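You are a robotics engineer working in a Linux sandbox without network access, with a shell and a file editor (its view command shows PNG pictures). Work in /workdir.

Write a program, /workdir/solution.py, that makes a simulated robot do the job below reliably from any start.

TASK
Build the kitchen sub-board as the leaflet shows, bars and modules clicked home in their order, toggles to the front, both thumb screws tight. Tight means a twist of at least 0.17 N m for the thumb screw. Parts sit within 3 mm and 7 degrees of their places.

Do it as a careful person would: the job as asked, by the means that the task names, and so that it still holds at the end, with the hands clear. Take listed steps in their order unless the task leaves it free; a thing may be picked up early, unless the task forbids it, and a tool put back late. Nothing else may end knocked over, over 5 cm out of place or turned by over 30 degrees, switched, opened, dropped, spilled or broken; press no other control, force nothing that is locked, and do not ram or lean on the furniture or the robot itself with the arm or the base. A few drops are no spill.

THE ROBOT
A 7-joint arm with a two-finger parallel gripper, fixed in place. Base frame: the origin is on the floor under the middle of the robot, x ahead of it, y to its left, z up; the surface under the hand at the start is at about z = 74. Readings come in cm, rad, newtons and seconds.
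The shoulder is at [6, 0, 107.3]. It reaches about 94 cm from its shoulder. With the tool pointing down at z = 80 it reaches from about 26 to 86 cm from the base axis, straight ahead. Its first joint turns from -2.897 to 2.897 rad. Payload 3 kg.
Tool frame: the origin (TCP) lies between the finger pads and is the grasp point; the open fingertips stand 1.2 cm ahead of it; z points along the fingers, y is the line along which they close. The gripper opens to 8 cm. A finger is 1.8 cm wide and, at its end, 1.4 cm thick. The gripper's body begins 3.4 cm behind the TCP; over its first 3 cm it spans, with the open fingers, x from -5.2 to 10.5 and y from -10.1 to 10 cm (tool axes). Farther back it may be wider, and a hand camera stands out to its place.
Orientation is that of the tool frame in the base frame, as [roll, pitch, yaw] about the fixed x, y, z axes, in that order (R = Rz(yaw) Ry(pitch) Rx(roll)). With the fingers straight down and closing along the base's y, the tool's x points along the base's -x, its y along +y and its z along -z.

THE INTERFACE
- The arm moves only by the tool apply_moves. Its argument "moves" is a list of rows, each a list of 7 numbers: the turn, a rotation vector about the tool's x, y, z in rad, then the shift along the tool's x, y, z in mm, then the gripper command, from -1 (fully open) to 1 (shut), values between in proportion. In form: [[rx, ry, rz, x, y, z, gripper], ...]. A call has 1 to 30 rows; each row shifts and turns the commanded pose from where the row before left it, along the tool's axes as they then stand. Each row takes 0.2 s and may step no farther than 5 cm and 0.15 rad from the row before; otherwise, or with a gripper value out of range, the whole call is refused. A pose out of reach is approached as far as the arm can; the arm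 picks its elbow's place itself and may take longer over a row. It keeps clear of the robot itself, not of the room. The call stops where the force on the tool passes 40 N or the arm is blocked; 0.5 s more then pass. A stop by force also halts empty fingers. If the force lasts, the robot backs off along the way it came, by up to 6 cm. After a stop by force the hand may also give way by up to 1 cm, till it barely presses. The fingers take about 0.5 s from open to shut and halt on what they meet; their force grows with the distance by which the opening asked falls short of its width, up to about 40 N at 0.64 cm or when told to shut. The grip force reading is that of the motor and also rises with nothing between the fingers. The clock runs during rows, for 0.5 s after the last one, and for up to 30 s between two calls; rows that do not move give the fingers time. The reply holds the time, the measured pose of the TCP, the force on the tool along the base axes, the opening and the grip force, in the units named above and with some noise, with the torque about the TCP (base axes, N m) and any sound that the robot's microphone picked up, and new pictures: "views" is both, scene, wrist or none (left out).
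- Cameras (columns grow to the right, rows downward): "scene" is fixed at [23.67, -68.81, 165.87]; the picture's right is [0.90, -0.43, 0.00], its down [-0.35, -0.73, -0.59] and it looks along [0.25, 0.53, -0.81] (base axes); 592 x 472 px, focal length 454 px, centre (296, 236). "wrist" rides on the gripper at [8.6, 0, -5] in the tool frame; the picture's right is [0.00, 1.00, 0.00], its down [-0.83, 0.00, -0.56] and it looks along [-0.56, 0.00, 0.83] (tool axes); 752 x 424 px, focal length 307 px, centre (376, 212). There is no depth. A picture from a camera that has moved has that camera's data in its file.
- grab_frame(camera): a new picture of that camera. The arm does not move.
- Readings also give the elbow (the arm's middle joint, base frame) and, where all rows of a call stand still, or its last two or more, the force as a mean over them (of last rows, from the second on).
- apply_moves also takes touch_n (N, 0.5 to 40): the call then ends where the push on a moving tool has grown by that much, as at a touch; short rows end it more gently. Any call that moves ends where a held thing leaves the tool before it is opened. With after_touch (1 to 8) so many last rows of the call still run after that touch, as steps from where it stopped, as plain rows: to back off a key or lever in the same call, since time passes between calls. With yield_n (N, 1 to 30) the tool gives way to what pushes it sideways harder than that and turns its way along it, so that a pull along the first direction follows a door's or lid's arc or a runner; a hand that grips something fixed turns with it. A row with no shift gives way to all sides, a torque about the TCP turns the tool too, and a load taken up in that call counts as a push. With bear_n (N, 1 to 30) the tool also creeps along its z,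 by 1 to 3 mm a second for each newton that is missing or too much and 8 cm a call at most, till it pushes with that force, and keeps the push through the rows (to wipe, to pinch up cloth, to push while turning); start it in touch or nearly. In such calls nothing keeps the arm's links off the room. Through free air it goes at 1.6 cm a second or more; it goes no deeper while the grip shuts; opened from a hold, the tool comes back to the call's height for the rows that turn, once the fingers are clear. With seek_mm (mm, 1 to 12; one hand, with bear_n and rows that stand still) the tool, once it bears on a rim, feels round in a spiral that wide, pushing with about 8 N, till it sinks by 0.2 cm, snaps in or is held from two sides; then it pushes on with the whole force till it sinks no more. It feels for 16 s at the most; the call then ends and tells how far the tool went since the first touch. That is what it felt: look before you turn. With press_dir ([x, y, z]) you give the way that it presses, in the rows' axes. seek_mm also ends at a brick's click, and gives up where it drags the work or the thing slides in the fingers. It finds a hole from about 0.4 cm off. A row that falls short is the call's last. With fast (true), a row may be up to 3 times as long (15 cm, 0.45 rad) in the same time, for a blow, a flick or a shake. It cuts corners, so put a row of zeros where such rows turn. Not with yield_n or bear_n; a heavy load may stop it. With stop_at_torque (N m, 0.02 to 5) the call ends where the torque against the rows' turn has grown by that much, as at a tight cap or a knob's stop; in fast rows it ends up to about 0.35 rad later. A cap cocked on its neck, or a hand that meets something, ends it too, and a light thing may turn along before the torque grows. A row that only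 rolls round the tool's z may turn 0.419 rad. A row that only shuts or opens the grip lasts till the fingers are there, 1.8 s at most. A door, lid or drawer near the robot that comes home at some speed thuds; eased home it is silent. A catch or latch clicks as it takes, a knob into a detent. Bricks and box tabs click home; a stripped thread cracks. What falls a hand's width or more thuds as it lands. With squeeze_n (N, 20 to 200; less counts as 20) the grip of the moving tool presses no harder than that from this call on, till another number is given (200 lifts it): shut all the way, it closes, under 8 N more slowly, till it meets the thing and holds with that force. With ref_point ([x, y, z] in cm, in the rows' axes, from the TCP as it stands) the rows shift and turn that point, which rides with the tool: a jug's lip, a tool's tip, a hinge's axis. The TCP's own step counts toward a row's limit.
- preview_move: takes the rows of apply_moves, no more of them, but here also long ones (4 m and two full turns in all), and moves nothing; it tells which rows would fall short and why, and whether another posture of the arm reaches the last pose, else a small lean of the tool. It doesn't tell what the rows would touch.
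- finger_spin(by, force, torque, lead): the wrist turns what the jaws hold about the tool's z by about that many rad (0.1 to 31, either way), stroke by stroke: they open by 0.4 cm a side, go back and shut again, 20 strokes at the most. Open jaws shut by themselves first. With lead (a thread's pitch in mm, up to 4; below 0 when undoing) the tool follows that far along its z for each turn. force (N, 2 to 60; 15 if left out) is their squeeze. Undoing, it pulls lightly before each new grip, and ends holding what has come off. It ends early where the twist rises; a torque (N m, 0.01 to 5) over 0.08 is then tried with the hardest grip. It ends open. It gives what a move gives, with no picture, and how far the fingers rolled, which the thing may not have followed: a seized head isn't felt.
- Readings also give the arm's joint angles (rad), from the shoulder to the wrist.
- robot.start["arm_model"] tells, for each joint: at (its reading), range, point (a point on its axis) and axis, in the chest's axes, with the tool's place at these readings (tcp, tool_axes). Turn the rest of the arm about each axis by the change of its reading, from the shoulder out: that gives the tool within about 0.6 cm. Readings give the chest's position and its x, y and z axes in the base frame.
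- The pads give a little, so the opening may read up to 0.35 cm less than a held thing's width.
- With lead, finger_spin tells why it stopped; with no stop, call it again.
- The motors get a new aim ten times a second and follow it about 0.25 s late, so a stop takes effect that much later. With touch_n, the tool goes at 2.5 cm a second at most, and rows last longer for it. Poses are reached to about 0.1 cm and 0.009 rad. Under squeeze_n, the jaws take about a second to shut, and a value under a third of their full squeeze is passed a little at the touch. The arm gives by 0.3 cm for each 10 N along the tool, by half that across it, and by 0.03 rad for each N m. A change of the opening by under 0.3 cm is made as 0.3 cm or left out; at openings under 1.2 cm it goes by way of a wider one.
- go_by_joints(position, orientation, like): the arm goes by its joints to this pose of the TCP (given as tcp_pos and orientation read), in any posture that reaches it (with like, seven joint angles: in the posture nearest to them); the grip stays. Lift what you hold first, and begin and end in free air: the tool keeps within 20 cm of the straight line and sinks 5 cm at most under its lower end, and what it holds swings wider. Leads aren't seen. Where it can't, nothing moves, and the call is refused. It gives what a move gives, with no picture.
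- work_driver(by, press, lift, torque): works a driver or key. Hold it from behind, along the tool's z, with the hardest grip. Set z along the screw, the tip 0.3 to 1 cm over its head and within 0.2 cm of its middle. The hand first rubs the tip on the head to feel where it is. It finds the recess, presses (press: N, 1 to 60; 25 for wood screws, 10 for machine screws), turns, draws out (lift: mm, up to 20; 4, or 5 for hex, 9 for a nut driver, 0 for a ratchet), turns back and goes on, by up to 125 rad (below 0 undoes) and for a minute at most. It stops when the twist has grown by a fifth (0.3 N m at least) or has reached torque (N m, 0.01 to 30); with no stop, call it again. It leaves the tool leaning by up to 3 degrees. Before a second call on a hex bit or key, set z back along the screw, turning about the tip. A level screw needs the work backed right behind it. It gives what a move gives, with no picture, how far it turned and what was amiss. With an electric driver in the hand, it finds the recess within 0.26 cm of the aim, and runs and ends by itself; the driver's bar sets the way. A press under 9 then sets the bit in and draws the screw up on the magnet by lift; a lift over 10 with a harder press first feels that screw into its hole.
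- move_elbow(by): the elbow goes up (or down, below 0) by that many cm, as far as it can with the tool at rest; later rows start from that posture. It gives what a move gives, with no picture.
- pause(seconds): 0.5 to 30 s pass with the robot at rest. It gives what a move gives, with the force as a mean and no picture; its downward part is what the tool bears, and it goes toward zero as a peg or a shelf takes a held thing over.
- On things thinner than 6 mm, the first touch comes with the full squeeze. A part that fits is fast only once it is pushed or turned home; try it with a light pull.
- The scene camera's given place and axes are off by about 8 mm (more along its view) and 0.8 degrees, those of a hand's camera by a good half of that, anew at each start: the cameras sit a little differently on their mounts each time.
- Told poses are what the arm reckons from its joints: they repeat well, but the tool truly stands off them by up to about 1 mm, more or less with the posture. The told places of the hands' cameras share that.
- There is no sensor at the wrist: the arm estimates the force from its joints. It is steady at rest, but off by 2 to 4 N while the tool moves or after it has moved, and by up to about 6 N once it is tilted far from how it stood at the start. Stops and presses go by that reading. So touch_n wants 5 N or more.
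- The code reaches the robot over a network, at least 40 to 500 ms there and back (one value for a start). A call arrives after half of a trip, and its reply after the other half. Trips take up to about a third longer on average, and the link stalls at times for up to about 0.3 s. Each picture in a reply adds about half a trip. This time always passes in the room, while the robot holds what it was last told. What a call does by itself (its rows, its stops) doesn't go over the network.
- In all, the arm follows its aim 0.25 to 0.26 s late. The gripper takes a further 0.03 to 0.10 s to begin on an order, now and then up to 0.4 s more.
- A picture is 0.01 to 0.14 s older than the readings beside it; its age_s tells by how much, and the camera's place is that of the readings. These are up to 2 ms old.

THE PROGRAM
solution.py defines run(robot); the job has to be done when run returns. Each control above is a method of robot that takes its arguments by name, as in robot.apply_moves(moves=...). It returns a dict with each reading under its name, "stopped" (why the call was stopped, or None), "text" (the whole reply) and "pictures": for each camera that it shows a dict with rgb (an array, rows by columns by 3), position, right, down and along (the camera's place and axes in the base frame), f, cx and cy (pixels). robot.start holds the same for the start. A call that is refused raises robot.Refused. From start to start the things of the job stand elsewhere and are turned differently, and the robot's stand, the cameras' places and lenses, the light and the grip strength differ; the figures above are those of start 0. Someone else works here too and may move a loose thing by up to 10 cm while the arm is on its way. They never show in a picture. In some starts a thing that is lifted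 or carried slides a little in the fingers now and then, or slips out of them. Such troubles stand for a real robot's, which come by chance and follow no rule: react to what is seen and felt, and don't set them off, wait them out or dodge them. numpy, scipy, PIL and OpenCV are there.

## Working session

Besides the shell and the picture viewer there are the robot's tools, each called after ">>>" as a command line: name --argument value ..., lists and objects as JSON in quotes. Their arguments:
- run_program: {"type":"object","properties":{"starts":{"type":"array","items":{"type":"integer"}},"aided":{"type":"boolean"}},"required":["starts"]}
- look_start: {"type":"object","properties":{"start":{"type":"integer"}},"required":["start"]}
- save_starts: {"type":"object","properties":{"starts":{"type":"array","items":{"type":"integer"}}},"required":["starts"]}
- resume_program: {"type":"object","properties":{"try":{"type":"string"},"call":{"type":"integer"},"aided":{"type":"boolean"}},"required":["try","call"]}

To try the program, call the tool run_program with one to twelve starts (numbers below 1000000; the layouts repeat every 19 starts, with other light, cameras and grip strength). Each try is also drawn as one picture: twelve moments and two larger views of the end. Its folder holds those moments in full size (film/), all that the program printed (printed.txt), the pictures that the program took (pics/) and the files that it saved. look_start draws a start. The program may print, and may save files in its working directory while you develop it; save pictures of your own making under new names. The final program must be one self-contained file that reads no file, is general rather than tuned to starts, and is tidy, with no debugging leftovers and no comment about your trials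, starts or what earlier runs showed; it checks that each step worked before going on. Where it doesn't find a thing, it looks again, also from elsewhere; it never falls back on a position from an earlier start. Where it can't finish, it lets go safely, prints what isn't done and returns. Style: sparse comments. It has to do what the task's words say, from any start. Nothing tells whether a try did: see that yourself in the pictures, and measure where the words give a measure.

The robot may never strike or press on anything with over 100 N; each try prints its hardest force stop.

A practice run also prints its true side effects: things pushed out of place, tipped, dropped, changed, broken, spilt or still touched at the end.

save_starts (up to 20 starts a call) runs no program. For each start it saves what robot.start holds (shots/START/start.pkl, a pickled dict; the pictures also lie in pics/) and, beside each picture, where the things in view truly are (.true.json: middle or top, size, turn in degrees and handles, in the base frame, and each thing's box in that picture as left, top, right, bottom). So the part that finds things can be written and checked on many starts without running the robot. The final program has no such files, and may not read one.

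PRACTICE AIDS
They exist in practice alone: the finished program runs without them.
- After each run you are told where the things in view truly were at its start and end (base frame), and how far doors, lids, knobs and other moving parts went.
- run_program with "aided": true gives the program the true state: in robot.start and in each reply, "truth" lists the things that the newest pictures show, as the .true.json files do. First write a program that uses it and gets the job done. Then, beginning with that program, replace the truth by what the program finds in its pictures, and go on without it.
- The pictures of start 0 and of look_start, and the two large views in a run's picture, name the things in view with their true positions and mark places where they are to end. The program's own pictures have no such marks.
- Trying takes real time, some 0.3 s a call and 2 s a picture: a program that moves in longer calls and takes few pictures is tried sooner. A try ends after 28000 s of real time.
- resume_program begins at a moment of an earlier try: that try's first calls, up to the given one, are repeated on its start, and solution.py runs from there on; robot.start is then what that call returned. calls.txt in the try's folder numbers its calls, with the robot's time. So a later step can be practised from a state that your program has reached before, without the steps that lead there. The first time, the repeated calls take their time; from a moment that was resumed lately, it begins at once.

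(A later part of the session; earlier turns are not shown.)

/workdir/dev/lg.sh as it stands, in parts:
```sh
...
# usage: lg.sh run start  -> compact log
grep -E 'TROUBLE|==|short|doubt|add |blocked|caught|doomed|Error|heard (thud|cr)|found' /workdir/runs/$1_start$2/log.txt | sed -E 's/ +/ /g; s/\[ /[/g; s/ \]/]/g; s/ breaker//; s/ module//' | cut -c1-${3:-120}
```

```bash
cd /workdir/dev; for s in 37 46 33 35 36; do echo "--- $s"; grep -E 'TROUBLE|short|doubt|add |blocked|caught|Error|heard (thud|cr)|found|rough|drag|spin|check' ../runs/026_start$s/log.txt | sed -E 's/ +/ /g' | cut -c1-170; done; ls ../runs/026_start37 | grep -v pkl
```

```text
--- 37
41 add screw block 0.65 [ 8.19 45.23 75.11] [-0.01 0.01 -1. ]
41 found 23 [0. 0. 0.6 0.6 0.6 0.6 0.49 0.6 0.56 0.59 0.6 0.6 0.42 0.54 0.6 0.6 0.55 0.52 0.47 0.39 0.6 0.48 0.6 ]
99 short [ 0.05 -0.04 0.36] [-0. -0. -0.] [ 1.22 0.43 -0.44 2.13 0.3 0.64 1.35] [0.51] False
122 short [ 0.01 -0.03 0.37] [0. 0. 0.01] [ 0.52 0.42 0.07 2.09 -0.05 0.63 -1.73] [0.95] False
140 short [-0.04 0.08 0.29] [ 0. 0. -0.01] [ 0.66 0.1 -0.52 2.64 0.11 0.42 0.64] [0.4] False
192 short [0.02 0.13 0.54] [ 0. 0. -0.] [ 1.01 0.26 0.24 2.4 -0.13 0.5 -0.7 ] [0.64] False
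215 short [-0.09 -0.1 0.51] [-0. -0. 0.] [ 1.1 0.32 0.34 2.31 -0.19 0.54 -1.25] [0.72] False
240 short [ 0.05 -0.05 0.57] [0.01 0. 0. ] [ 0.79 -0.19 0.24 2.88 0.37 0.48 -1.91] [0.15] False
316 short [0.17 0.07 0.31] [-0.01 0. -0. ] [ 2.13 0.86 -0.7 1.51 0.48 0.95 1.21] [0.52] False
371 short [ 0.04 -0.08 0.49] [ 0.01 -0. -0. ] [ 1.18 0.46 0.11 2.04 -0.07 0.65 -0.96] [0.99] False
396 short [ 0.06 -0.03 0.55] [-0. 0. -0.] [ 1. 0.04 0.14 2.71 -0.02 0.38 -0.5 ] [0.33] False
420 short [-0.02 -0.01 0.6 ] [ 0. -0. 0.] [ 1.11 0.48 0.03 2. -0.02 0.66 -1.09] [1.03] False
444 short [-0.01 0.03 0.52] [0. 0. 0.] [ 1.02 0.48 0.04 2. -0.03 0.67 -1.36] [1.04] False
469 short [0.13 0.02 0.46] [-0. 0. -0.01] [ 1.35 0.88 0.02 1.28 -0.02 0.98 -0.68] [0.78] False
495 short [-0.05 0.03 0.49] [-0. 0. 0.] [ 0.99 0.47 -0.02 2.02 0.02 0.65 -1.12] [1.01] False
523 short [0.05 0. 0.64] [ 0. -0. 0.] [ 1.51 0.93 -0.43 1.24 0.26 1. 1.12] [0.75] False
573 short [-0.22 -0.16 0.16] [-0. -0. -0.] [ 0.32 0.18 0.14 2.32 -0.04 0.64 -1.87] [0.71] False
590 short [ 0.09 -0.02 0.65] [-0. 0. -0.] [ 0.66 0.11 0.01 2.41 -0.02 0.69 -0.1 ] [0.63] False
625 short [ 0.05 0.05 -0.31] [ 0. -0.01 0. ] [ 0.98 -0.07 0.44 2.82 0.1 0.4 -0.12] [0.22] False
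649 spin 19.55 [ 1.07 -0.45 -0.14] 
650 spin 15.71 [ 0.87 -0.15 -2.04] 
651 spin 2.36 [ 0.97 -0.55 -2.64] the twist at the wrist rose to the torque asked for
652 check 0.02 the twist at the wrist rose to the torque asked for
683 add thumb screw 0.64 [15.9 50.05 75.22] [ 1. -0. 0.]
707 spin 19.90 [ 0.56 -0.52 -0.41] 
708 spin 15.71 [ 0.26 -0.92 -1.41] 
709 spin 2.36 [ 0.36 -0.82 -1.71] the twist at the wrist rose to the torque asked for
710 check 0.04 the twist at the wrist rose to the torque asked for
--- 46
41 add screw block 0.71 [ 5.15 45.63 74.99] [-0. -0. 1.]
41 found 23 [0. 0. 0.6 0.6 0.6 0.6 0.6 0.6 0.6 0.6 0.6 0.6 0.6 0.6 0.6 0.6 0.6 0.6 0.6 0.6 0.6 0.6 0.6]
81 TROUBLE it slipped out of the fingers [41.09 17.58 86.51] t=220
93 add grommet 0.75 [41.19 15.6 75.24] [ 0. -0. 1.]
147 short [-0.05 0.05 0.34] [ 0. -0. -0.] [ 0.95 0.42 -0.27 2.12 0.19 0.63 1.33] [0.62] False
161 short [ 0.17 -0.05 0.47] [0. 0. 0.] [-0.07 0.23 0.05 2.36 0.44 0.97 -2.66] [0.68] False
204 TROUBLE it slipped out of the fingers [59.18 0.55 79.25] t=497
216 add neutral bar 0.59 [56.71 -0.52 75.18] [0. 0. 1.]
252 short [-0.11 -0.01 0.6 ] [-0. -0. -0.] [-0.13 0.19 0.35 2.51 -0.14 0.46 -2.15] [0.53] False
286 short [-0.03 -0.07 0.68] [-0. 0.01 0. ] [ 0.25 0.43 0.9 2.42 -1.11 0.35 -2.21] [0.51] False
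354 short [-0.09 0.12 0.56] [-0. 0. 0.01] [ 1.03 0.42 0.39 2.16 -0.28 0.61 -1. ] [0.88] False
377 short [0.14 0.04 0.46] [ 0. 0. -0.] [ 1.29 0.65 0.4 1.73 -0.21 0.74 -0.79] [1.13] False
423 short [ 0.02 -0.06 0.38] [-0.01 -0. -0. ] [ 1.14 -0.14 -0.17 2.88 -0.01 0.27 -0.11] [0.16] False
495 short [-0.09 -0.18 0.47] [ 0. -0.01 0. ] [ 1.43 0.6 -0.13 1.8 0.11 0.75 -1.11] [1.15] False
523 short [-0.09 0.14 0.57] [0. 0. 0.] [ 1.26 0.09 -0.06 2.65 -0. 0.41 -1.27] [0.39] False
550 short [ 0.07 -0.16 0.38] [ 0. 0. -0.] [ 1.3 0.75 -0.12 1.53 0.1 0.87 -1.3 ] [0.99] False
573 short [0.02 0.03 0.34] [-0. 0. -0.] [ 1.3 0.55 -0.13 1.89 0.11 0.71 -1.24] [1.15] False
598 short [-0.07 -0.04 0.55] [ 0. -0. 0.] [ 1.44 0.96 0. 1.15 -0. 1.04 -1.44] [0.66] False
621 short [-0.12 -0.07 0.39] [-0. 0. -0.] [ 1.04 0.63 -0.06 1.74 0.05 0.77 -1.89] [1.11] False
645 short [ 0.04 -0. 0.52] [0. 0. 0.] [ 1.78 0.75 -0.47 1.5 0.26 0.91 1. ] [0.86] False
672 short [0.07 0.1 0.55] [0. 0. 0.] [ 0.87 0.1 -0.1 2.42 0.01 0.69 -0.02] [0.62] False
727 spin 19.37 [-0.22 -1.22 -1.83] 
728 spin 15.71 [ 0.28 -1.22 -3.63] 
729 spin 3.21 [-0.32 -1.32 -4.43] the twist at the wrist rose to the torque asked for
730 check 0.02 the twist at the wrist rose to the torque asked for
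752 spin 16.75 [-0.06 -0.71 -1.66] 
753 spin 15.71 [-0.56 -0.11 -2.56] 
754 spin 5.45 [-0.26 0.19 -2.56] the twist at the wrist rose to the torque asked for
755 check 0.04 the twist at the wrist rose to the torque asked for
--- 33
41 add screw block 0.58 [42.19 43.17 75. ] [0. 0. 1.]
41 found 23 [0. 0. 0.6 0.52 0.6 0.6 0.6 0.6 0.6 0.6 0.6 0.6 0.5 0.6 0.6 0.6 0.59 0.59 0.56 0.58 0.6 0.6 0.58]
116 short [0. 0.08 0.41] [-0. -0. -0.] [-0.16 0.42 -0.59 2.22 0.41 0.62 -2.55] [0.8] False
151 short [-0.19 -0.04 0.27] [0. 0. 0.01] [-0.02 0.41 0.15 2.07 -0.1 0.67 -1.36] [0.96] False
198 short [0.07 0.06 0.66] [0. 0. 0.] [ 0.15 0.37 0.42 2.24 -0.28 0.57 -0.71] [0.79] False
258 short [-0. 0.01 0.42] [-0.01 -0. -0. ] [ 0.35 0.57 0.37 1.91 -0.28 0.72 -0.66] [1.13] False
292 TROUBLE the surge carrier does not come with the fingers [60.55 54.86 75.82] t=678
304 add surge carrier 0.78 [60.82 65.1 74.87] [-1. 0. -0.]
350 short [0.04 0.03 0.72] [-0. -0. 0.] [ 0.82 0.51 0.03 1.9 -0.18 0.65 0.99] [1.11] False
428 short [-0.09 -0.06 0.64] [-0. -0. 0.] [ 0.17 0.28 0.31 2.37 -0.16 0.52 -1.12] [0.66] False
455 short [ 0.06 -0.07 0.57] [ 0. 0. -0.01] [ 0.3 0.9 0.12 1.27 -0.12 0.98 -0.62] [0.77] False
480 short [-0.07 -0.1 0.64] [-0. 0. 0.01] [ 0.14 0.59 0.28 1.85 -0.23 0.73 -1.31] [1.17] False
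503 short [ 0.22 -0.04 0.69] [-0. -0.01 -0.01] [ 0.66 1.1 -0.11 1.08 0.08 0.45 0.08] [0.58] False
549 short [ 0.09 -0.13 0.78] [0. 0. 0.] [ 0.13 0.81 0.2 1.45 -0.19 0.9 -1.74] [0.94] False
573 short [-0.02 -0.01 0.65] [ 0.01 -0. -0. ] [ 0.21 0.85 0.42 1.35 -0.26 1.1 -2.21] [0.86] False
627 short [ 0.05 -0.11 0.67] [-0. 0. 0.] [ 0.28 0.19 -0.18 2.3 0.07 0.73 0.05] [0.74] False
684 spin 19.37 [-0.2 0.3 -0.02] 
685 spin 15.71 [ 0.2 0.3 -2.12] 
686 spin 2.44 [ 0.1 -0.3 -2.52] the twist at the wrist rose to the torque asked for
687 check 0.04 the twist at the wrist rose to the torque asked for
711 spin 19.72 [ 0.48 0.17 -3.79] 
712 spin 15.71 [ 0.68 0.37 -5.19] 
713 spin 2.36 [ 0.58 -0.53 -5.19] the twist at the wrist rose to the torque asked for
714 check 0.02 the twist at the wrist rose to the torque asked for
--- 35
41 add screw block 0.69 [ 8.47 54.83 75. ] [ 0. -0. 1.]
41 found 23 [0. 0. 0.6 0.6 0.6 0.6 0.6 0.6 0.6 0.6 0.6 0.6 0.49 0.6 0.6 0.6 0.6 0.6 0.6 0.57 0.6 0.6 0.6 ]
70 short [-0.07 -0.01 0.32] [-0. -0. 0.] [ 0.8 0.41 -0.41 2.17 0.28 0.61 -0.54] [0.85] False
119 short [ 0.06 -0.02 0.45] [-0. 0. -0.01] [ 0.42 0.41 -0.34 2.15 0.24 0.61 -0.79] [0.88] False
147 short [-0.15 -0.19 0.31] [0. 0. 0.] [ 0.82 0.04 -0.53 2.71 0.05 0.4 1.15] [0.32] False
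173 short [0.05 0.06 0.72] [-0. -0. -0.] [ 0.15 0.45 -0.02 2. 0.32 1.16 -2.77] [0.9] False
204 heard thud
204 TROUBLE it slipped out of the fingers [61.42 18.71 87.22] t=488
217 add earth bar 0.62 [59.48 20.33 75.18] [-0. 0. 1.]
248 short [ 0.09 -0.06 0.62] [0. 0. 0.] [ 0.63 0.43 0.59 2.21 -0.42 0.61 -0.9 ] [0.81] False
273 short [0.01 0.02 0.51] [-0. -0. -0.] [ 1.58 0.47 -0.26 2.19 -1.06 -0.06 1.22] [0.5] False
316 short [-0.13 -0.04 0.68] [ 0. -0. 0.] [ 0.64 1.06 0.65 1.05 -0.53 1.31 -2.57] [0.58] False
386 short [-0.02 -0.13 0.64] [-0. 0. 0.] [ 1.33 -0.12 -0.45 2.84 -0.37 0.32 0.86] [0.19] False
407 TROUBLE it slipped out of the fingers [62.15 15.25 76.99] t=930
419 add surge cartridge 0.82 [61.77 14.81 74.84] [ 1. -0. 0.]
440 blocked [0.01 0.24 1.64] [-1.1 1.7 2.7] stopped in row 20: the arm was blocked (forearm on something
440 TROUBLE something is in the way [64.47 8.82 79.48] t=1014
449 blocked [-0.08 0. 7.67] [0.6 2.1 4.1] 
449 TROUBLE something is in the way [66.08 3.5 85.51] t=1034
473 add surge cartridge 0.77 [72.15 1.48 75.79] [ 0. -0. 1.]
512 short [0.04 0.08 0.55] [ 0. -0. 0.] [ 0.83 1.08 0.62 1.18 -0.76 0.83 -2.66] [0.68] False
539 heard thud
539 TROUBLE it slipped out of the fingers [14.85 67.14 93.94] t=1239
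550 add 32 A breaker 0.77 [ 2.71 73.55 74.87] [-1. -0. -0.]
601 short [-0.04 0.07 0.58] [ 0. -0. 0.] [ 1.4 0.16 -0.24 2.54 0.09 0.45 -1.46] [0.5] False
610 heard thud
610 TROUBLE it slipped out of the fingers [26.11 41.8 90.67] t=1378
623 add 20 A breaker 0.80 [26.89 41.78 77.13] [-0.74 -0. 0.67]
647 short [-0.04 -0.02 0.55] [-0. 0. 0.] [ 1.33 0.6 -0.12 1.79 0.1 0.75 -1.25] [1.14] False
655 TROUBLE it slipped out of the fingers [28.33 61.66 90.47] t=1482
668 add 16 A breaker 0.79 [31.3 66.82 74.87] [ 1. 0. -0.]
693 short [-0.02 -0.18 0.57] [-0. 0. -0.] [ 1.26 0.23 -0.24 2.4 0.57 0.7 0.81] [0.62] False
742 short [ 0.01 -0.03 0.71] [0. 0. 0.] [ 1.12 0.79 0.11 1.47 -0.1 0.9 -3.13] [0.46] False
790 short [-0.19 -0.23 0.05] [-0. 0. -0.] [ 0.46 0.26 0.18 2.21 -0.07 0.68 -1.67] [0.81] False
807 short [ 0.11 -0.03 0.56] [ 0. 0. -0.] [ 0.83 0.52 0.26 1.96 -0.21 0.68 -1.35] [1.07] False
832 short [-0.12 0.1 0.48] [ 0. 0. -0.] [ 1.26 0.81 0.07 1.32 -0.07 0.89 0.01] [0.81] False
862 short [ 0.03 -0.09 0.63] [-0. -0. 0.] [ 0.76 0.22 0.02 2.24 -0. 0.75 -0.01] [0.8] False
911 spin 19.55 [-0.56 -0.44 -0.4 ] 
912 spin 15.71 [-0.56 -0.94 -2.7 ] 
913 spin 3.40 [-0.46 -0.64 -3.9 ] the twist at the wrist rose to the torque asked for
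914 check 0.04 the twist at the wrist rose to the torque asked for
941 spin 19.72 [-0.03 -0.66 -1.97] 
942 spin 15.71 [-0.23 -0.76 -4.07] 
943 spin 3.21 [ 0.07 -0.26 -5.27] the twist at the wrist rose to the torque asked for
944 check 0.02 the twist at the wrist rose to the torque asked for
--- 36
41 add screw block 0.54 [ 2.77 50.12 75. ] [0. 0. 1.]
41 found 23 [0. 0. 0.6 0.6 0.54 0.6 0.54 0.6 0.57 0.6 0.54 0.6 0.6 0.53 0.6 0.6 0.51 0.48 0.45 0.38 0.6 0.57 0.54]
102 TROUBLE it slipped out of the fingers [62.42 14.82 86.14] t=254
114 add grommet 0.34 [71.19 8.82 75.24] [-0. 0. -1.]
114 add grommet 0.61 [70.01 8.26 75.29] [ 0.01 -0.52 -0.85]
134 == drag grommet [70.01 8.26 75.29] [70.06 8.61 77.8 ] [-0. -1.5 0. ]
136 short [-0.09 0.02 0.33] [-0. -0. 0.01] [ 0.35 0.59 -0.24 1.83 0.2 0.75 -0.51] [1.16] False
142 dragged [ 0.07 -1.14 -1.58] [-0.7 4. 7.7] 
154 add grommet 0.69 [69.93 7.21 74.49] [0. 1. 0.]
206 short [0.24 0.16 0.4 ] [ 0. -0. -0.01] [ 0.24 0.44 0.44 2.12 -0.29 0.65 -1.49] [0.92] False
225 TROUBLE the grommet is upside down [50.98 36.11 85.49] t=549
229 short [0.07 0.07 0.5 ] [ 0. -0. 0.] [ 0.54 0.18 0.21 2.15 -0.05 0.81 1.24] [0.88] False
249 TROUBLE it slipped out of the fingers [54.43 27.62 89.53] t=599
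261 add grommet 0.59 [45.03 35.41 76.32] [-0.01 0.93 0.37]
307 short [ 0.01 -0.08 0.35] [-0.01 0. 0. ] [ 0.35 -0.14 0.03 2.93 -2.6 0.47 -0.24] [0.1] False
376 short [ 0.09 -0.03 0.61] [-0. 0. 0.] [ 1.22 0.39 -0.78 2.34 0.51 0.57 0.67] [0.68] False
409 short [-0.04 0.07 0.52] [ 0. 0. -0.] [ 1.32 0.09 0.07 2.63 -0.02 0.42 -0.83] [0.4] False
432 short [-0.03 -0.09 0.5 ] [ 0. -0. 0.] [ 1.57 0.34 -0.07 2.24 0.05 0.56 -0.43] [0.79] False
459 short [-0.01 -0.04 0.45] [-0.01 -0. 0. ] [ 2.1 0.58 -0.45 1.85 0.2 0.71 1.02] [0.83] False
505 short [-0.02 -0. 0.51] [ 0. 0. -0.] [ 0.59 0.8 0.29 1.39 -0.2 1.11 -2.81] [0.72] False
574 short [-0.04 -0.07 0.55] [-0. -0. 0.] [ 1.02 0.72 0.19 1.59 -0.16 0.84 -0.61] [1.03] False
602 short [-0.1 -0. 0.55] [ 0. 0.01 -0. ] [ 0.74 -0.1 0.33 2.9 0.08 0.34 -1.59] [0.14] False
625 short [0.09 0.01 0.43] [-0. 0. 0.] [ 0.86 0.41 0.36 2.16 -0.24 0.61 -1.22] [0.87] False
650 short [0.02 0.01 0.43] [-0. 0. -0.] [ 0.83 0.68 0.28 1.69 -0.24 0.81 -1.46] [1.08] False
677 short [-0.13 0.08 0.45] [ 0. -0.01 -0. ] [ 1.28 0.81 0.28 1.46 -0.25 0.92 -0.26] [0.95] False
706 short [0.13 0.05 0.62] [-0. -0. 0.] [ 0.79 0.43 0.31 2.13 -0.22 0.62 -0.98] [0.91] False
728 short [-0.01 0.02 0.54] [-0. -0. 0.] [ 1.46 0.61 -0.07 1.65 -0.1 0.82 1.17] [0.88] False
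740 short [-0.11 -0.19 -0.25] [ 0. 0.01 -0. ] [ 0.34 0.14 0.22 2.37 -0.06 0.64 -1.75] [0.66] False
756 short [ 0.02 -0.03 0.58] [-0. -0.01 -0. ] [ 0.61 0.1 0.16 2.42 -0.02 0.7 -0.01] [0.62] False
814 spin 19.37 [ 0.58 0.11 -1.32] 
815 spin 15.71 [ 1.28 -0.09 -2.42] 
816 spin 3.65 [ 0.78 0.01 -3.12] the twist at the wrist rose to the torque asked for
817 check 0.02 the twist at the wrist rose to the torque asked for
842 spin 16.75 [ 0.3 0.25 -1.75] 
843 spin 15.71 [ 0.7 0.35 -2.35] 
844 spin 5.43 [ 0.5 -0.05 -3.25] the twist at the wrist rose to the torque asked for
845 check 0.00 the twist at the wrist rose to the torque asked for
calls.txt
film
film.png
log.txt
pics
printed.txt
solution.py
```

View /workdir/runs/026_start37/film.png

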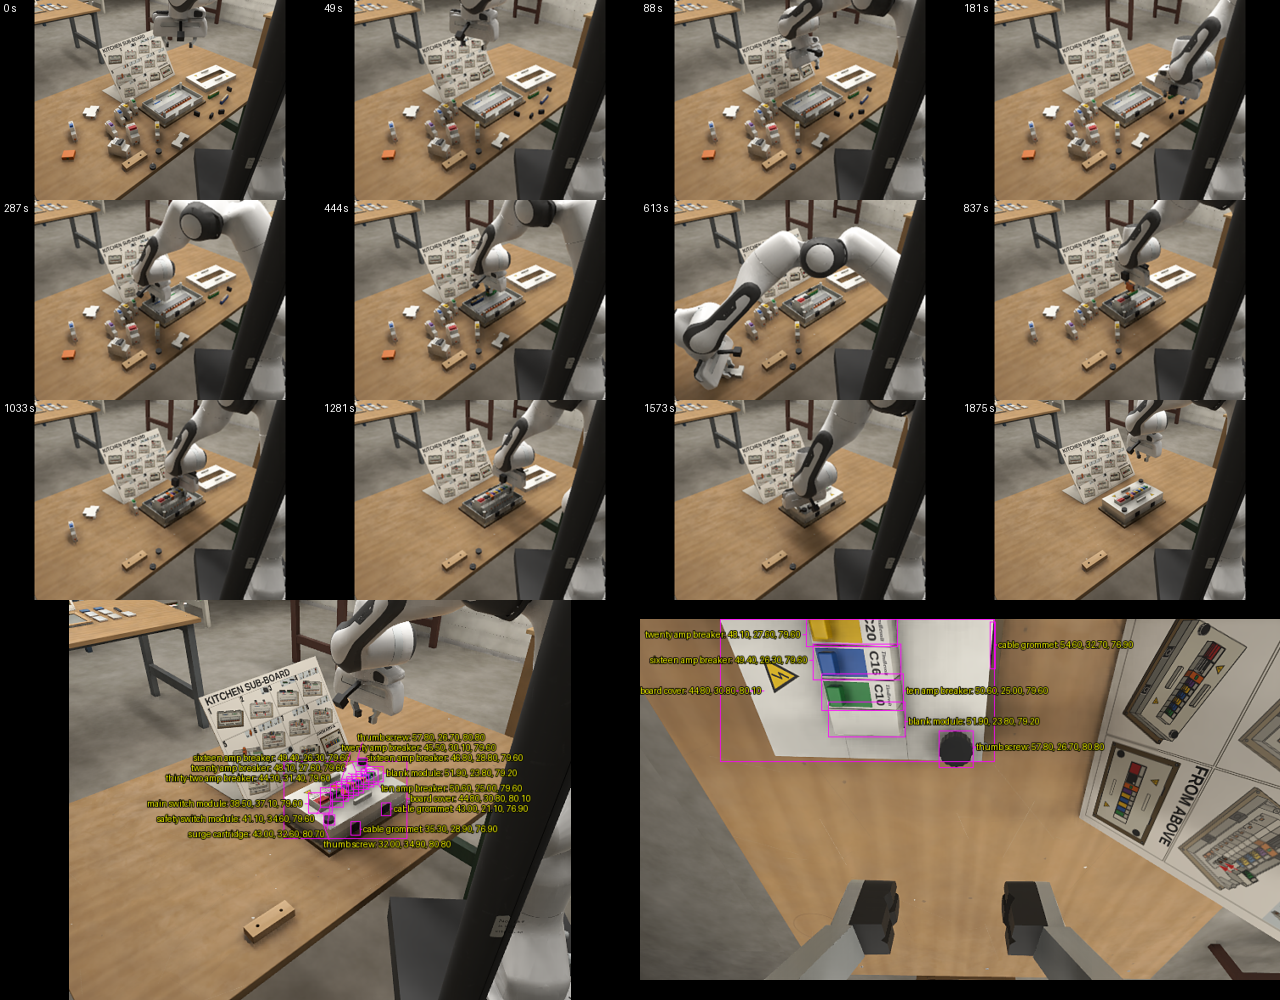

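```bash
cd /workdir/runs; head -5 026_start37/calls.txt | cut -c1-300; for s in 37 33; do echo "--- $s"; grep -n -i -E 'force|40 N' 026_start$s/calls.txt | cut -c1-260 | head; grep -E 'passed|40 N' 026_start$s/log.txt | head; done; echo; awk '$1>=400 && $1<=475' 026_start35/log.txt | cut -c1-220; sed -n 436,452p 026_start35/calls.txt | cut -c1-300
```

```text
1 0.8 s apply_moves
2 4.1 s apply_moves
3 5.2 s apply_moves
4 8.0 s apply_moves
5 9.9 s apply_moves
--- 37
--- 33
276   press [ 0.31 -0.1   0.12] F [0.7 0.4 0.3] 3: the force on the tool passed its limit at 
394   press [-0.6  -0.14 -0.43] F [ 2.3  1.7 -0.7] 4: the force on the tool passed its limit at 

400   width 4.40 28.40 off [ 0.34 -0.01  0.46] [-0.04 -0.16  0.21]
404   in hand 0.58 0.58 [-0.59  0.04  0.18] [-0.03 -0.02  0.05]
407 TROUBLE it slipped out of the fingers [62.15 15.25 76.99] t=930
419 add surge cartridge 0.82 [61.77 14.81 74.84] [ 1. -0.  0.]
421   relook 0.59/0.60 [-0.04 -0.38 -0.  ] 0.05
421   facing 0.12 [ 0.7  -0.72 -0.   -0.72 -0.7  -0.  ]
424   relook 0.67/0.60 [0.32 0.26 0.  ] 0.50
424   facing 0.34 [ 0.69 -0.72  0.   -0.72 -0.69 -0.  ]
424 == surge cartridge aside [0.99 0.   2.94] 4.48 [30.] [61.79 14.81 74.84] t=976
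426   relook 0.79/0.60 [ 0.43  0.43 -0.  ] 0.49
430   second 0.65 [-0.03  0.01  0.02] 0.04
431   width 4.43 28.20 off [-0.19 -0.54  0.15] [ 0.16 -0.09  0.13]
436   elbow [ 1.5   1.49 -1.44  2.36 -0.74 -0.56 -0.95] [ 1.18  0.88 -0.77  2.36  0.73 -0.56 -2.72] [16.2, 31.0, 108.68] [22.1, 23.69, 122.9] 133.99
437   elbow [ 1.18  0.88 -0.77  2.36  0.73 -0.56 -2.72] [ 1.18  0.88 -0.77  2.36  0.73 -0.56 -2.72] [22.1, 23.69, 122.9] [22.1, 23.69, 122.9] 133.97
438   in hand 0.88 0.88 [-0.97  0.01 -0.15] [ 0.05 -0.93 -0.03]
440   blocked [0.01 0.24 1.64] [-1.1  1.7  2.7] stopped in row 20: the arm was blocked (forearm on something
440 TROUBLE something is in the way [64.47  8.82 79.48] t=1014
442   elbow [ 1.31  0.98 -0.93  2.4   0.52 -0.51 -2.41] [ 1.21  0.9  -0.8   2.36  0.7  -0.56 -2.66] [20.0, 26.32, 120.7] [21.71, 24.42, 122.39] 134.00
445   elbow [ 1.22  1.06 -1.03  2.4   0.18 -0.57 -2.14] [ 1.22  1.06 -1.03  2.4   0.18 -0.56 -2.14] [22.89, 25.2, 119.19] [22.9, 25.3, 119.22] 133.61
446   elbow [ 1.22  1.06 -1.03  2.4   0.18 -0.56 -2.14] [ 1.22  1.06 -1.03  2.4   0.18 -0.56 -2.14] [22.9, 25.3, 119.22] [22.9, 25.3, 119.22] 133.60
447   in hand 0.85 0.85 [-0.02  0.01  0.09] [-0.01  0.06  0.  ]
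449   blocked [-0.08  0.    7.67] [0.6 2.1 4.1] 
449 TROUBLE something is in the way [66.08  3.5  85.51] t=1034
451   elbow [ 1.31  1.21 -1.2   2.41 -0.13 -0.56 -1.74] [ 1.19  1.01 -0.98  2.4   0.29 -0.57 -2.26] [21.41, 27.61, 115.61] [23.3, 24.61, 120.08] 133.70
453   elbow [ 1.03  1.03 -0.94  2.23  0.23 -0.53 -2.29] [ 0.95  0.95 -0.82  2.21  0.4  -0.56 -2.53] [27.0, 21.89, 119.4] [27.8, 20.1, 121.0] 131.37
454   elbow [ 0.95  0.95 -0.82  2.21  0.4  -0.56 -2.53] [ 0.95  0.96 -0.82  2.21  0.4  -0.56 -2.53] [27.8, 20.1, 121.0] [27.81, 20.12, 120.91] 131.39
455   in hand 0.87 0.87 [ 0.04 -0.    0.02] [-0.01 -0.04  0.  ]
457   down [-0.49  0.22 17.18] [0.7 1.8 3.3] True [72.12  1.44 74.  ] [0. 0. 1.]
461   elbow [ 1.16  0.94 -1.16  2.3  -0.06 -0.45 -2.1 ] [ 0.81  0.67 -0.61  2.21  0.73 -0.56 -3.09] [23.91, 22.1, 123.4] [26.5, 14.7, 128.0] 134.40
464   elbow [ 1.13  1.11 -1.44  1.73  1.13  1.39  0.58] [ 0.41  0.43 -0.36  1.81  0.18  0.94  1.08] [25.7, 22.61, 120.31] [25.61, 5.18, 132.9] 133.14
473 add surge cartridge 0.77 [72.15  1.48 75.79] [ 0. -0.  1.]
436 1006.3 s move_elbow
437 1007.2 s move_elbow
438 1008.3 s apply_moves
439 1009.4 s apply_moves
440 1014.0 s apply_moves
441 1018.0 s apply_moves
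442 1019.4 s move_elbow
443 1026.1 s apply_moves
444 1028.0 s apply_moves
445 1029.0 s move_elbow
446 1030.0 s move_elbow
447 1031.0 s apply_moves
448 1032.2 s apply_moves
449 1034.0 s apply_moves
450 1035.6 s apply_moves
451 1037.3 s move_elbow
452 1043.5 s apply_moves
```

```bash
cd /workdir/runs; awk '$1>=278 && $1<=310' 026_start33/log.txt | cut -c1-220; awk '$1>=95 && $1<=310' 026_start36/log.txt | cut -c1-160 | grep -v -E 'elbow|short'
```

```text
280   after 0.62 [0.25 0.01 0.27] home True
282   relook 0.78/0.60 [ 0.34 -0.62 -0.  ] 0.28
282   facing 0.05 [-0.99  0.14 -0.   -0.14 -0.99 -0.  ]
285   relook 0.76/0.60 [-0.05  0.06 -0.  ] 0.07
285   facing 0.24 [-0.99  0.14 -0.   -0.14 -0.99 -0.  ]
285 == surge carrier aside [1.01 3.18 4.66] 1.81 [30.01] [63.95 56.84 74.93] t=658
287   relook 0.83/0.60 [ 0.71 -0.01  0.  ] 0.07
290   second 0.34 [-0.01 -0.02  0.02] 0.00
291   width 1.29 0.10 off [-0.52  0.31 -1.21] [ 0.07 -0.04 -0.06]
292 TROUBLE the surge carrier does not come with the fingers [60.55 54.86 75.82] t=678
304 add surge carrier 0.78 [60.82 65.1  74.87] [-1.  0. -0.]
307   relook 0.60/0.60 [ 0.42 -0.16  0.  ] 0.03
307   facing 0.14 [-0.96  0.29 -0.   -0.29 -0.96 -0.  ]
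310   relook 0.71/0.60 [-0.12  0.04  0.  ] 0.01
310   facing 0.23 [-0.96  0.29 -0.   -0.29 -0.96 -0.  ]
310 == surge carrier aside [ 1.01 -3.18  4.66] 1.81 [30.] [60.85 65.09 74.87] t=734
95   relook 0.60/0.38 [ 0.43  0.07 -0.  ] 5.10
98   second 0.58 [ 0.01 -0.09 -0.58] 0.31
99   width 0.96 22.30 off [-0.14 -0.1  -0.49] [-0.1   0.12 -0.19]
102 TROUBLE it slipped out of the fingers [62.42 14.82 86.14] t=254
114 add grommet 0.34 [71.19  8.82 75.24] [-0.  0. -1.]
114 anyhow grommet [0.61 0.6  0.6  0.6 ] [1, 3, 5]
114 add grommet 0.61 [70.01  8.26 75.29] [ 0.01 -0.52 -0.85]
114 == grommet final [0.   0.   1.66] 0.98 [0.06] [70.14 -2.99 75.33] t=277
116   relook 0.57/0.51 [ 0.36  0.26 -0.  ] 1.35
119   second 0.56 [ 0.02  0.26 -0.67] 0.49
120   width 0.96 21.90 off [-0.31  0.34 -0.25] [0.01 0.16 0.65]
124   in hand 0.38 0.38 [-0.33 -0.1  -0.04] [-0.   -0.16 -0.  ]
127   in hand 0.42 0.42 [-0.18 -0.14 -0.07] [ 0.01  0.49 -0.02]
127   case 0.48 [ 0.03  0.16 -0.27]
127   over [-0.15 -0.05 29.93] F [ 2.19 -1.06 -0.2 ] 
128   touch [-0.37  0.17 21.33] F [ 0.85 -1.13  0.6 ] 10: the force on the tool changed by as much 
129   seek [-1.52 -0.67  0.44] F [ 1.13 -0.42  1.5 ] 2: it sank and bears again, or is held from t
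130   press [-1.51  0.07  0.24] F [ 1.64 -6.02 14.59] 
134   after 0.66 [-0.46 -0.31  0.3 ] home True
134 == drag grommet [70.01  8.26 75.29] [70.06  8.61 77.8 ] [-0.  -1.5  0. ]
138   relook 0.56/0.60 [ 0.26  0.01 -0.  ] 0.02
142   dragged [ 0.07 -1.14 -1.58] [-0.7  4.   7.7] 
154 add grommet 0.69 [69.93  7.21 74.49] [0. 1. 0.]
154 == grommet aside [ 0.    1.25 -0.05] 2.86 [15.] [69.93  7.21 74.49] t=394
157   relook 0.76/0.60 [-0.28  0.24 -0.  ] 0.07
160   second 0.67 [ 0.06 -0.11 -0.45] 0.26
163   width 2.81 20.90 off [ 0.27 -0.05  0.53] [0.08 0.1  0.03]
167   in hand 0.59 0.59 [-0.53  0.02 -0.45] [ 0.   -1.23 -0.  ]
171   down [ 0.79  0.51 -0.55] [-1.7 -0.6  5.1] False [67.96 -0.05 74.49] [0. 1. 0.]
173 == grommet aside [ 0.   -1.25  2.52] 2.86 [30.] [66.82 -0.53 74.49] t=440
176   relook 0.60/0.60 [ 0.56  0.56 -0.  ] 0.32
179   second 0.45 [0.3  0.11 0.43] 0.07
181   width 2.81 21.00 off [ 0.2   0.   -0.16] [0.28 0.08 0.13]
186   in hand 0.66 0.66 [-0.67 -0.   -0.13] [ 0.    0.21 -0.  ]
190   down [-0.48 -0.11 -0.94] [-0.6 -0.2  0.8] False [66.82 -0.53 74.27] [0. 0. 1.]
192 == grommet final [0.   0.   1.66] 0.98 [0.] [66.82 -0.53 75.23] t=480
196   relook 0.54/0.60 [-0.49  0.8  -0.  ] 0.57
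200   second 0.57 [ 0.18  0.34 -0.58] 0.26
203   width 0.96 22.30 off [-0.05 -0.19 -0.04] [0.09 0.29 0.01]
208   in hand 0.41 0.41 [-0.71 -0.16  0.04] [-0.    0.74 -0.02]
212   in hand 0.39 0.39 [-0.39 -0.19 -0.13] [-0.01  0.12 -0.01]
212   case 0.49 [-0.45 -0.3   0.07]
213   over [ 0.07 -0.08 29.89] F [ 1.63 -0.21 -0.  ] 
214   touch [-0.39  0.21 24.79] F [ 1.27 -0.56  1.4 ] 7: the force on the tool changed by as much a
215   seek [-0.76  0.03  3.79] F [ 1.13 -0.42  0.7 ] 2: it sank and bears again, or is held from t
216   press [-0.65  0.55  3.59] F [ 0.3  -6.23 15.1 ] 
223   tip 15 [ 0.29 -0.31  4.36] [-1.5 -4.4 14.9]
225 TROUBLE the grommet is upside down [50.98 36.11 85.49] t=549
239 == grommet aside [1.17 0.   0.17] 0.98 [34.96] [51.   36.18 77.35] t=579
241   relook 0.63/0.30 [ 0.24 -0.26 -0.  ] 0.30
245   second 0.54 [-0.19  0.19 -0.21] 0.11
246   width 0.93 23.30 off [0.23 0.04 0.54] [-0.24  0.16 -0.24]
249 TROUBLE it slipped out of the fingers [54.43 27.62 89.53] t=599
261 anyhow grommet [0.59 0.53 0.53 0.52] [3, 5, 13]
261 add grommet 0.59 [45.03 35.41 76.32] [-0.01  0.93  0.37]
261 == grommet aside [ 0.   -1.25  2.52] 2.86 [23.46] [45.03 35.41 76.32] t=626
263   relook 0.64/0.59 [ 0.6   1.53 -0.  ] 0.06
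266   second 0.60 [ 0.01 -0.06  0.06] 0.20
268   width 2.85 23.80 off [ 0.28  0.09 -0.39] [-0.1   0.03  0.06]
273   in hand 0.59 0.59 [-0.69  0.   -0.39] [ 0.01 -0.75 -0.01]
277   down [-0.24  0.15 -1.18] [ 0.5 -2.   1.6] True [53.24  9.65 74.  ] [0. 0. 1.]
279 == grommet final [0.   0.   1.66] 0.98 [0.] [53.24  9.65 75.23] t=682
282   relook 0.64/0.59 [-1.42 -0.87 -0.  ] 0.48
286   second 0.54 [ 0.18  0.15 -0.25] 0.01
287   width 0.96 23.50 off [-0.75  0.08  1.33] [-0.26  0.    0.21]
291   in hand 0.31 0.31 [ 0.17 -0.11 -0.09] [-0.02 -1.35 -0.01]
295   in hand 0.46 0.46 [-0.98 -0.06 -0.24] [-0.02 -0.13 -0.  ]
295   case 0.56 [-0.03  0.27  0.  ]
297   over [-0.11  0.3  29.11] F [ 1.34  0.35 -0.  ] 
298   touch [-0.73 -0.47 20.31] F [ 2.34 -2.19  2.4 ] 10: the force on the tool changed by as much 
299   seek [ 0.85 -0.4  -0.29] F [ 2.12 -1.27  1.  ] 2: it sank and bears again, or is held from t
300   press [ 0.87  0.2  -0.48] F [ 2.13 -6.94 13.79] 
304   after 0.65 [ 0.13 -0.45  0.75] home True
304 == neutral bar aside [ 3.35 -1.05  1.18] 2.36 [45.] [40.8  11.7  74.77] t=732
309   relook 0.87/0.60 [-0.05 -0.07 -0.  ] 0.24
```

```bash
cd /workdir/dev; cat core.py; cat sv2.py; ls ../runs/026_start35/v04[2-5]*; ls ../runs/026_start35/film; ls ../shots | head -30; grep -h elbow ../runs/02[56]*/log.txt | wc -l; grep -H elbow ../runs/02[3-6]*/log.txt | sed -E 's/ +/ /g; s/\[ /[/g; s/..\/runs\///; s/\/log.txt//' | awk '{print}' | cut -c1-200 | head -80
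```

```text
from vw import *
import os
_src=''.join(open(_f).read() for _f in sorted(glob.glob('/workdir/dev/[a-z]_*.py'))); open('/tmp/all%d.py' % (os.getpid() % 4),'w').write(_src); exec(compile(_src, '/tmp/all%d.py' % (os.getpid() % 4), 'exec'))
def note(*a): print(*a)
def keep(*a): pass
np.set_printoptions(precision=2,suppress=True,linewidth=170)
def overlay(v,items,s=2,crop=False,g=1.0):
    im=cv2.resize(cv2.convertScaleAbs(v.rgb[...,::-1],alpha=g),None,fx=s,fy=s,interpolation=cv2.INTER_CUBIC); al=[np.zeros((0,2))]
    for sh,T in items:
        m=v.match(sh,T,[i for i in items if i[1] is not T],2); uv=v.project(carry(T,m.points)); al.append(uv)
        for p,w in zip(uv,m.weight): cv2.circle(im,tuple(np.round(((p+0.5)*s-0.5)*16).astype(int)),9,(0,255,0) if w>0.15 else (255,0,255),-1,cv2.LINE_AA,4)
    al=np.vstack(al)
    if crop and len(al):
        a=np.maximum((al.min(0)-12)*s,0).astype(int);b=((al.max(0)+12)*s).astype(int); im=im[a[1]:b[1],a[0]:b[0]]
    return im
def stock_dump(*a): pass
from sv import *
# usage: half scale run/pattern ...
h, s = int(sys.argv[1]), float(sys.argv[2]); ims = []
for a in sys.argv[3:]:
    r, p = a.split('/'); raw = p.endswith('!'); p = p.rstrip('!')
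    for f in sorted(glob.glob('/workdir/runs/%s/v*%s*.pkl' % (r.replace(':', '_start'), p)))[:6]:
        v, items = loadv(f); im = overlay(v, [] if raw else items[:1], s, g=1.3)
        u = np.clip(v.project(carry(items[0][1], items[0][0].middle)), (h, min(h, 212)), (752 - h, 424 - min(h, 212)))
        ims.append(lab(im[int((u[1] - min(h, 212)) * s):int((u[1] + min(h, 212)) * s), int((u[0] - h) * s):int((u[0] + h) * s)], r + ' ' + os.path.basename(f)[1:-4]))
sheet(ims, min(len(ims), max(1, int(1400 / (2 * h * s)))))
../runs/026_start35/v0421_facing.pkl
../runs/026_start35/v0424_facing.pkl
../runs/026_start35/v0430_grasp.pkl
../runs/026_start35/v0438_hand.pkl
../runs/026_start35/v0447_hand.pkl
../runs/026_start35/v0455_hand.pkl
00_0s.png
01_47s.png
02_132s.png
03_225s.png
04_345s.png
05_536s.png
06_828s.png
07_1031s.png
08_1274s.png
09_1589s.png
10_1959s.png
11_2402s.png
0
1
10
11
12
13
14
15
16
17
18
2
3
4
5
6
7
8
9
43
024_start21:183 elbow [1.24 0.68 -0.98 2.09 0.8 0.81 0.55] [0.84 0.46 -0.56 2.13 0.39 0.65 0.81] [20.22, 20.01, 128.91] [22.79, 12.29, 132.5] 133.34
024_start21:elbow: [23.3, 8.7, 133.61]
024_start21:451 elbow [0.56 0.38 -0.23 2.17 0.14 0.6 -0.55] [0.56 0.38 -0.23 2.17 0.14 0.6 -0.55] [23.3, 8.7, 133.61] [23.3, 8.7, 133.61] 133.74
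024_start21:elbow: [23.3, 8.7, 133.61]
024_start21:elbow: [16.98, 6.91, 137.29]
024_start21:455 elbow [0.84 0.16 -0.44 2.19 0.09 0.81 1.17] [0.84 0.16 -0.44 2.19 0.09 0.81 1.18] [16.98, 6.91, 137.29] [16.98, 6.91, 137.29] 137.32
024_start21:elbow: [16.98, 6.91, 137.29]
024_start21:elbow: [16.98, 6.91, 137.29]
024_start21:459 elbow [0.84 0.16 -0.44 2.19 0.09 0.81 1.18] [0.84 0.16 -0.44 2.19 0.09 0.81 1.18] [16.98, 6.91, 137.29] [16.98, 6.91, 137.29] 137.34
024_start21:elbow: [16.98, 6.91, 137.29]
024_start21:elbow: [16.98, 6.91, 137.29]
024_start21:463 elbow [0.84 0.16 -0.44 2.19 0.09 0.81 1.18] [0.84 0.16 -0.44 2.19 0.09 0.81 1.18] [16.98, 6.91, 137.29] [16.98, 6.91, 137.29] 137.33
024_start21:elbow: [16.98, 6.91, 137.29]
024_start21:elbow: [16.98, 6.91, 137.29]
024_start21:467 elbow [0.84 0.16 -0.44 2.19 0.09 0.81 1.18] [0.83 0.16 -0.44 2.19 0.09 0.81 1.18] [16.98, 6.91, 137.29] [16.98, 6.91, 137.29] 137.33
024_start21:elbow: [16.98, 6.91, 137.2
024_start21:elbow: [16.98, 6.91, 137.29]
024_start21:471 elbow [0.83 0.16 -0.44 2.19 0.09 0.81 1.18] [0.83 0.16 -0.44 2.19 0.09 0.81 1.18] [16.98, 6.91, 137.29] [16.98, 6.91, 137.29] 137.33
024_start21:elbow: [16.98, 6.91, 137.29]
024_start21:elbow: [16.98, 6.91, 137.29]
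024_start21:475 elbow [0.83 0.16 -0.44 2.19 0.09 0.81 1.18] [0.83 0.16 -0.44 2.19 0.09 0.81 1.18] [16.98, 6.91, 137.29] [16.98, 6.91, 137.29] 137.33
024_start21:elbow: [16.98, 6.91, 137.29]
024_start21:elbow: [16.98, 6.91, 137.29]
024_start21:479 elbow [0.83 0.16 -0.44 2.19 0.09 0.81 1.18] [0.83 0.16 -0.44 2.19 0.09 0.81 1.18] [16.98, 6.91, 137.29] [16.98, 6.91, 137.29] 137.33
024_start21:elbow: [16.98, 6.91, 137.2
025_start22:122 elbow [0.63 0.72 -0.81 1.9 0.7 0.84 -0.05] [-0.07 0.52 -0.05 1.94 0.04 0.69 0.36] [29.8, 10.0, 127.39] [28.7, -1.91, 130.69] 130.70
025_start22:197 elbow [-0.52 0.51 0.71 2.17 0.27 0.74 -2.04] [-0.38 0.46 0.57 2.16 0.38 0.76 -2.12] [26.71, -5.61, 131.9] [26.4, -3.4, 132.51] 133.31
025_start22:352 elbow [0.83 0.85 0.85 1.55 -0.53 1.56 -2.83] [1.38 0.64 0.13 1.57 -0.08 1.45 -3.11] [19.79, 24.41, 124.11] [9.71, 25.2, 127.71] 127.80
025_start22:395 elbow [1.19 0.93 0.63 1.29 -0.53 1.22 -2.99] [1.44 0.83 0.25 1.31 -0.21 1.15 -3.14] [12.29, 29.01, 120.89] [7.79, 28.81, 122.62] 122.90
025_start31:342 elbow [0.88 0.56 -0.47 2.21 0.4 -0.04 0.13] [0.83 0.55 -0.46 2.22 0.09 -0.05 0.39] [23.58, 15.4, 130.09] [23.99, 14.2, 130.5] 131.30
025_start31:769 elbow [0.28 0.81 0.81 1.75 -0.73 0.9 -0.94] [0.75 0.62 0.26 1.79 -0.21 0.76 -1.24] [30.11, 13.29, 124.8] [22.7, 18.5, 128.3] 128.63
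025_start31:822 elbow [1.04 0.9 0.74 1.42 -0.66 1.19 -3.22] [1.36 0.76 0.28 1.45 -0.27 1.08 -3.41] [15.6, 27.51, 122.09] [9.52, 27.48, 124.59] 125.01
025_start31:1035 elbow [1.55 1.22 -0.58 1. 0.44 0.58 0.33] [1.42 1.15 -0.35 1.02 0.1 0.54 0.48] [11.3, 31.9, 111.71] [13.61, 31.2, 113.0] 113.47
025_start31:1348 elbow [0.83 0.7 -0.59 1.78 0.52 0.82 1.16] [0.52 0.61 -0.25 1.8 0.21 0.75 1.35] [26.68, 15.8, 127.01] [28.5, 10.6, 128.51] 128.76
025_start32:77 elbow [0.34 0.65 -1.05 2.2 0.84 0.78 0.69] [-0.4 0.34 -0.3 2.25 0.19 0.57 1.12] [29.4, 0.71, 130.1] [21.48, -9.3, 134.5] 134.70
025_start32:546 elbow [0.73 0.49 -0.89 2.26 0.64 0.66 0.42] [0.44 0.37 -0.61 2.28 0.38 0.58 0.59] [24.7, 8.11, 132.81] [24.01, 3.31, 134.39] 135.06
025_start32:858 elbow [2.16 1.35 -1.36 2.15 -0.77 -0.39 -1.02] [1.82 0.92 -0.64 2.07 1.03 -0.49 -3.09] [-4.48, 30.4, 112.69] [3.7, 29.39, 121.31] 131.41
025_start32:859 elbow [1.82 0.92 -0.64 2.07 1.03 -0.49 -3.09] [1.75 0.89 -0.56 2.05 1.07 -0.54 -3.17] [3.7, 29.39, 121.31] [5.19, 29.21, 121.9] 131.37
025_start32:868 elbow [1.95 1.01 -0.81 2.14 0.81 -0.42 -2.77] [1.79 0.92 -0.61 2.07 1.02 -0.52 -3.09] [0.5, 29.81, 119.31] [4.08, 29.61, 121.1] 131.23
025_start32:871 elbow [2.04 1.02 -1.37 1.75 1.03 1.32 0.62] [1.28 0.41 -0.31 1.82 0.15 0.94 1.1 ] [0.62, 28.28, 122.61] [14.09, 18.3, 133.09] 133.30
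025_start32:1506 elbow [-0.52 0.72 1.18 2.4 0.46 -0.22 -1.32] [-0.41 0.65 0.93 2.35 -0.41 -0.24 -0.47] [29.9, -4.81, 129.09] [29.81, -3.11, 129.5] 135.24
025_start32:1511 elbow [-0.42 0.65 1.22 1.94 -0.65 1.17 0.43] [0.16 0.31 0.52 1.97 -0.17 1.01 0.12] [28.71, -1.71, 130.72] [21.61, 6.7, 135.2] 135.51
025_start32:1530 elbow [-0.45 0.98 1.17 2.27 0.28 -0.34 -1.32] [-0. 0.69 0.45 2.12 -1.04 -0.51 0.21] [34.51, -5.28, 122.41] [31.9, 3.51, 126.91] 133.17
025_start32:1539 elbow [-0.19 0.78 0.69 2.2 -0.77 -0.44 -0.17] [-0.11 0.75 0.58 2.16 -0.9 -0.48 -0.01] [33.32, 0.0, 125.2] [32.89, 1.6, 125.8] 132.77
025_start32:1604 elbow [-0.39 0.69 1.06 2.15 -0.86 0.82 -1.92] [0.13 0.4 0.52 2.2 -0.33 0.61 -2.26] [30.31, -2.21, 129.01] [24.18, 6.61, 133.6] 134.21
026_start33:65 elbow [1.52 0.46 -1.64 2.81 0.94 0.58 0.5 ] [2.08 0.13 -2.34 2.87 0.24 0.37 0.98] [14.89, 12.99, 135.89] [12.0, 1.42, 139.4] 139.52
026_start33:140 elbow [0.88 0.77 -0.96 1.95 0.83 0.88 1.05] [0.38 0.51 -0.4 2. 0.3 0.69 1.36] [27.39, 15.2, 126.79] [27.69, 5.19, 131.09] 131.67
026_start35:317 elbow [0.64 1.06 0.65 1.05 -0.53 1.31 -2.57] [0.81 0.98 0.33 1.07 -0.24 1.25 -2.68] [27.8, 22.29, 116.91] [25.3, 23.89, 118.39] 118.83
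026_start35:436 elbow [1.5 1.49 -1.44 2.36 -0.74 -0.56 -0.95] [1.18 0.88 -0.77 2.36 0.73 -0.56 -2.72] [16.2, 31.0, 108.68] [22.1, 23.69, 122.9] 133.99
026_start35:437 elbow [1.18 0.88 -0.77 2.36 0.73 -0.56 -2.72] [1.18 0.88 -0.77 2.36 0.73 -0.56 -2.72] [22.1, 23.69, 122.9] [22.1, 23.69, 122.9] 133.97
026_start35:442 elbow [1.31 0.98 -0.93 2.4 0.52 -0.51 -2.41] [1.21 0.9 -0.8 2.36 0.7 -0.56 -2.66] [20.0, 26.32, 120.7] [21.71, 24.42, 122.39] 134.00
026_start35:445 elbow [1.22 1.06 -1.03 2.4 0.18 -0.57 -2.14] [1.22 1.06 -1.03 2.4 0.18 -0.56 -2.14] [22.89, 25.2, 119.19] [22.9, 25.3, 119.22] 133.61
026_start35:446 elbow [1.22 1.06 -1.03 2.4 0.18 -0.56 -2.14] [1.22 1.06 -1.03 2.4 0.18 -0.56 -2.14] [22.9, 25.3, 119.22] [22.9, 25.3, 119.22] 133.60
026_start35:451 elbow [1.31 1.21 -1.2 2.41 -0.13 -0.56 -1.74] [1.19 1.01 -0.98 2.4 0.29 -0.57 -2.26] [21.41, 27.61, 115.61] [23.3, 24.61, 120.08] 133.70
026_start35:453 elbow [1.03 1.03 -0.94 2.23 0.23 -0.53 -2.29] [0.95 0.95 -0.82 2.21 0.4 -0.56 -2.53] [27.0, 21.89, 119.4] [27.8, 20.1, 121.0] 131.37
026_start35:454 elbow [0.95 0.95 -0.82 2.21 0.4 -0.56 -2.53] [0.95 0.96 -0.82 2.21 0.4 -0.56 -2.53] [27.8, 20.1, 121.0] [27.81, 20.12, 120.91] 131.39
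026_start35:461 elbow [1.16 0.94 -1.16 2.3 -0.06 -0.45 -2.1 ] [0.81 0.67 -0.61 2.21 0.73 -0.56 -3.09] [23.91, 22.1, 123.4] [26.5, 14.7, 128.0] 134.40
026_start35:464 elbow [1.13 1.11 -1.44 1.73 1.13 1.39 0.58] [0.41 0.43 -0.36 1.81 0.18 0.94 1.08] [25.7, 22.61, 120.31] [25.61, 5.18, 132.9] 133.14
026_start35:513 elbow [0.83 1.08 0.62 1.18 -0.76 0.83 -2.66] [1.01 0.99 0.31 1.21 -0.41 0.73 -2.8 ] [23.41, 26.22, 116.3] [20.12, 27.39, 118.09] 118.58
026_start35:714 elbow [1.14 0.93 0.71 1.45 -0.65 1.02 -2.71] [1.49 0.78 0.22 1.48 -0.19 0.9 -2.94] [13.28, 28.6, 121.3] [6.3, 28.0, 124.09] 124.33
026_start36:94 elbow [0.99 0.74 -0.99 2.02 0.84 0.86 1.02] [0.46 0.47 -0.42 2.06 0.3 0.66 1.35] [25.39, 16.9, 127.41] [26.4, 6.49, 131.9] 132.51
026_start36:377 elbow [1.22 0.39 -0.78 2.34 0.51 0.57 0.67] [1.08 0.35 -0.64 2.34 0.4 0.55 0.74] [17.4, 14.4, 134.32] [18.39, 12.6, 134.81] 135.56
026_start37:266 elbow [0.75 0.93 1.08 1.73 -0.85 1.19 -2.6 ] [1.23 0.59 0.45 1.77 -0.29 0.97 -2.91] [21.2, 24.2, 123.21] [10.6, 23.61, 129.39] 130.18
026_start37:317 elbow [2.13 0.86 -0.7 1.51 0.48 0.95 1.21] [1.78 0.73 -0.24 1.53 0.05 0.88 1.44] [-4.39, 26.59, 123.1] [2.28, 26.8, 125.6] 125.83
026_start46:139 elbow [1. 0.62 -0.94 2.14 0.76 0.76 0.22] [0.44 0.4 -0.37 2.18 0.25 0.61 0.55] [23.7, 15.22, 130.1] [24.72, 5.41, 133.51] 133.82
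026_start46:287 elbow [0.25 0.43 0.9 2.42 -1.11 0.35 -2.21] [0.58 0.31 0.58 2.46 -0.83 0.22 -2.4 ] [21.8, 10.7, 133.78] [17.21, 12.7, 135.21] 136.00
026_start46:397 elbow [0.88 0.82 0.81 1.93 0.27 0.12 -1.24] [1.44 0.62 0.22 1.83 1.2 0.39 -1.85] [18.62, 24.7, 124.6] [7.51, 24.99, 128.28] 128.35
026_start46:646 elbow [1.78 0.75 -0.47 1.5 0.26 0.91 1. ] [1.67 0.72 -0.33 1.5 0.13 0.9 1.07] [3.98, 27.2, 125.3] [6.0, 26.8, 125.9] 126.35
```

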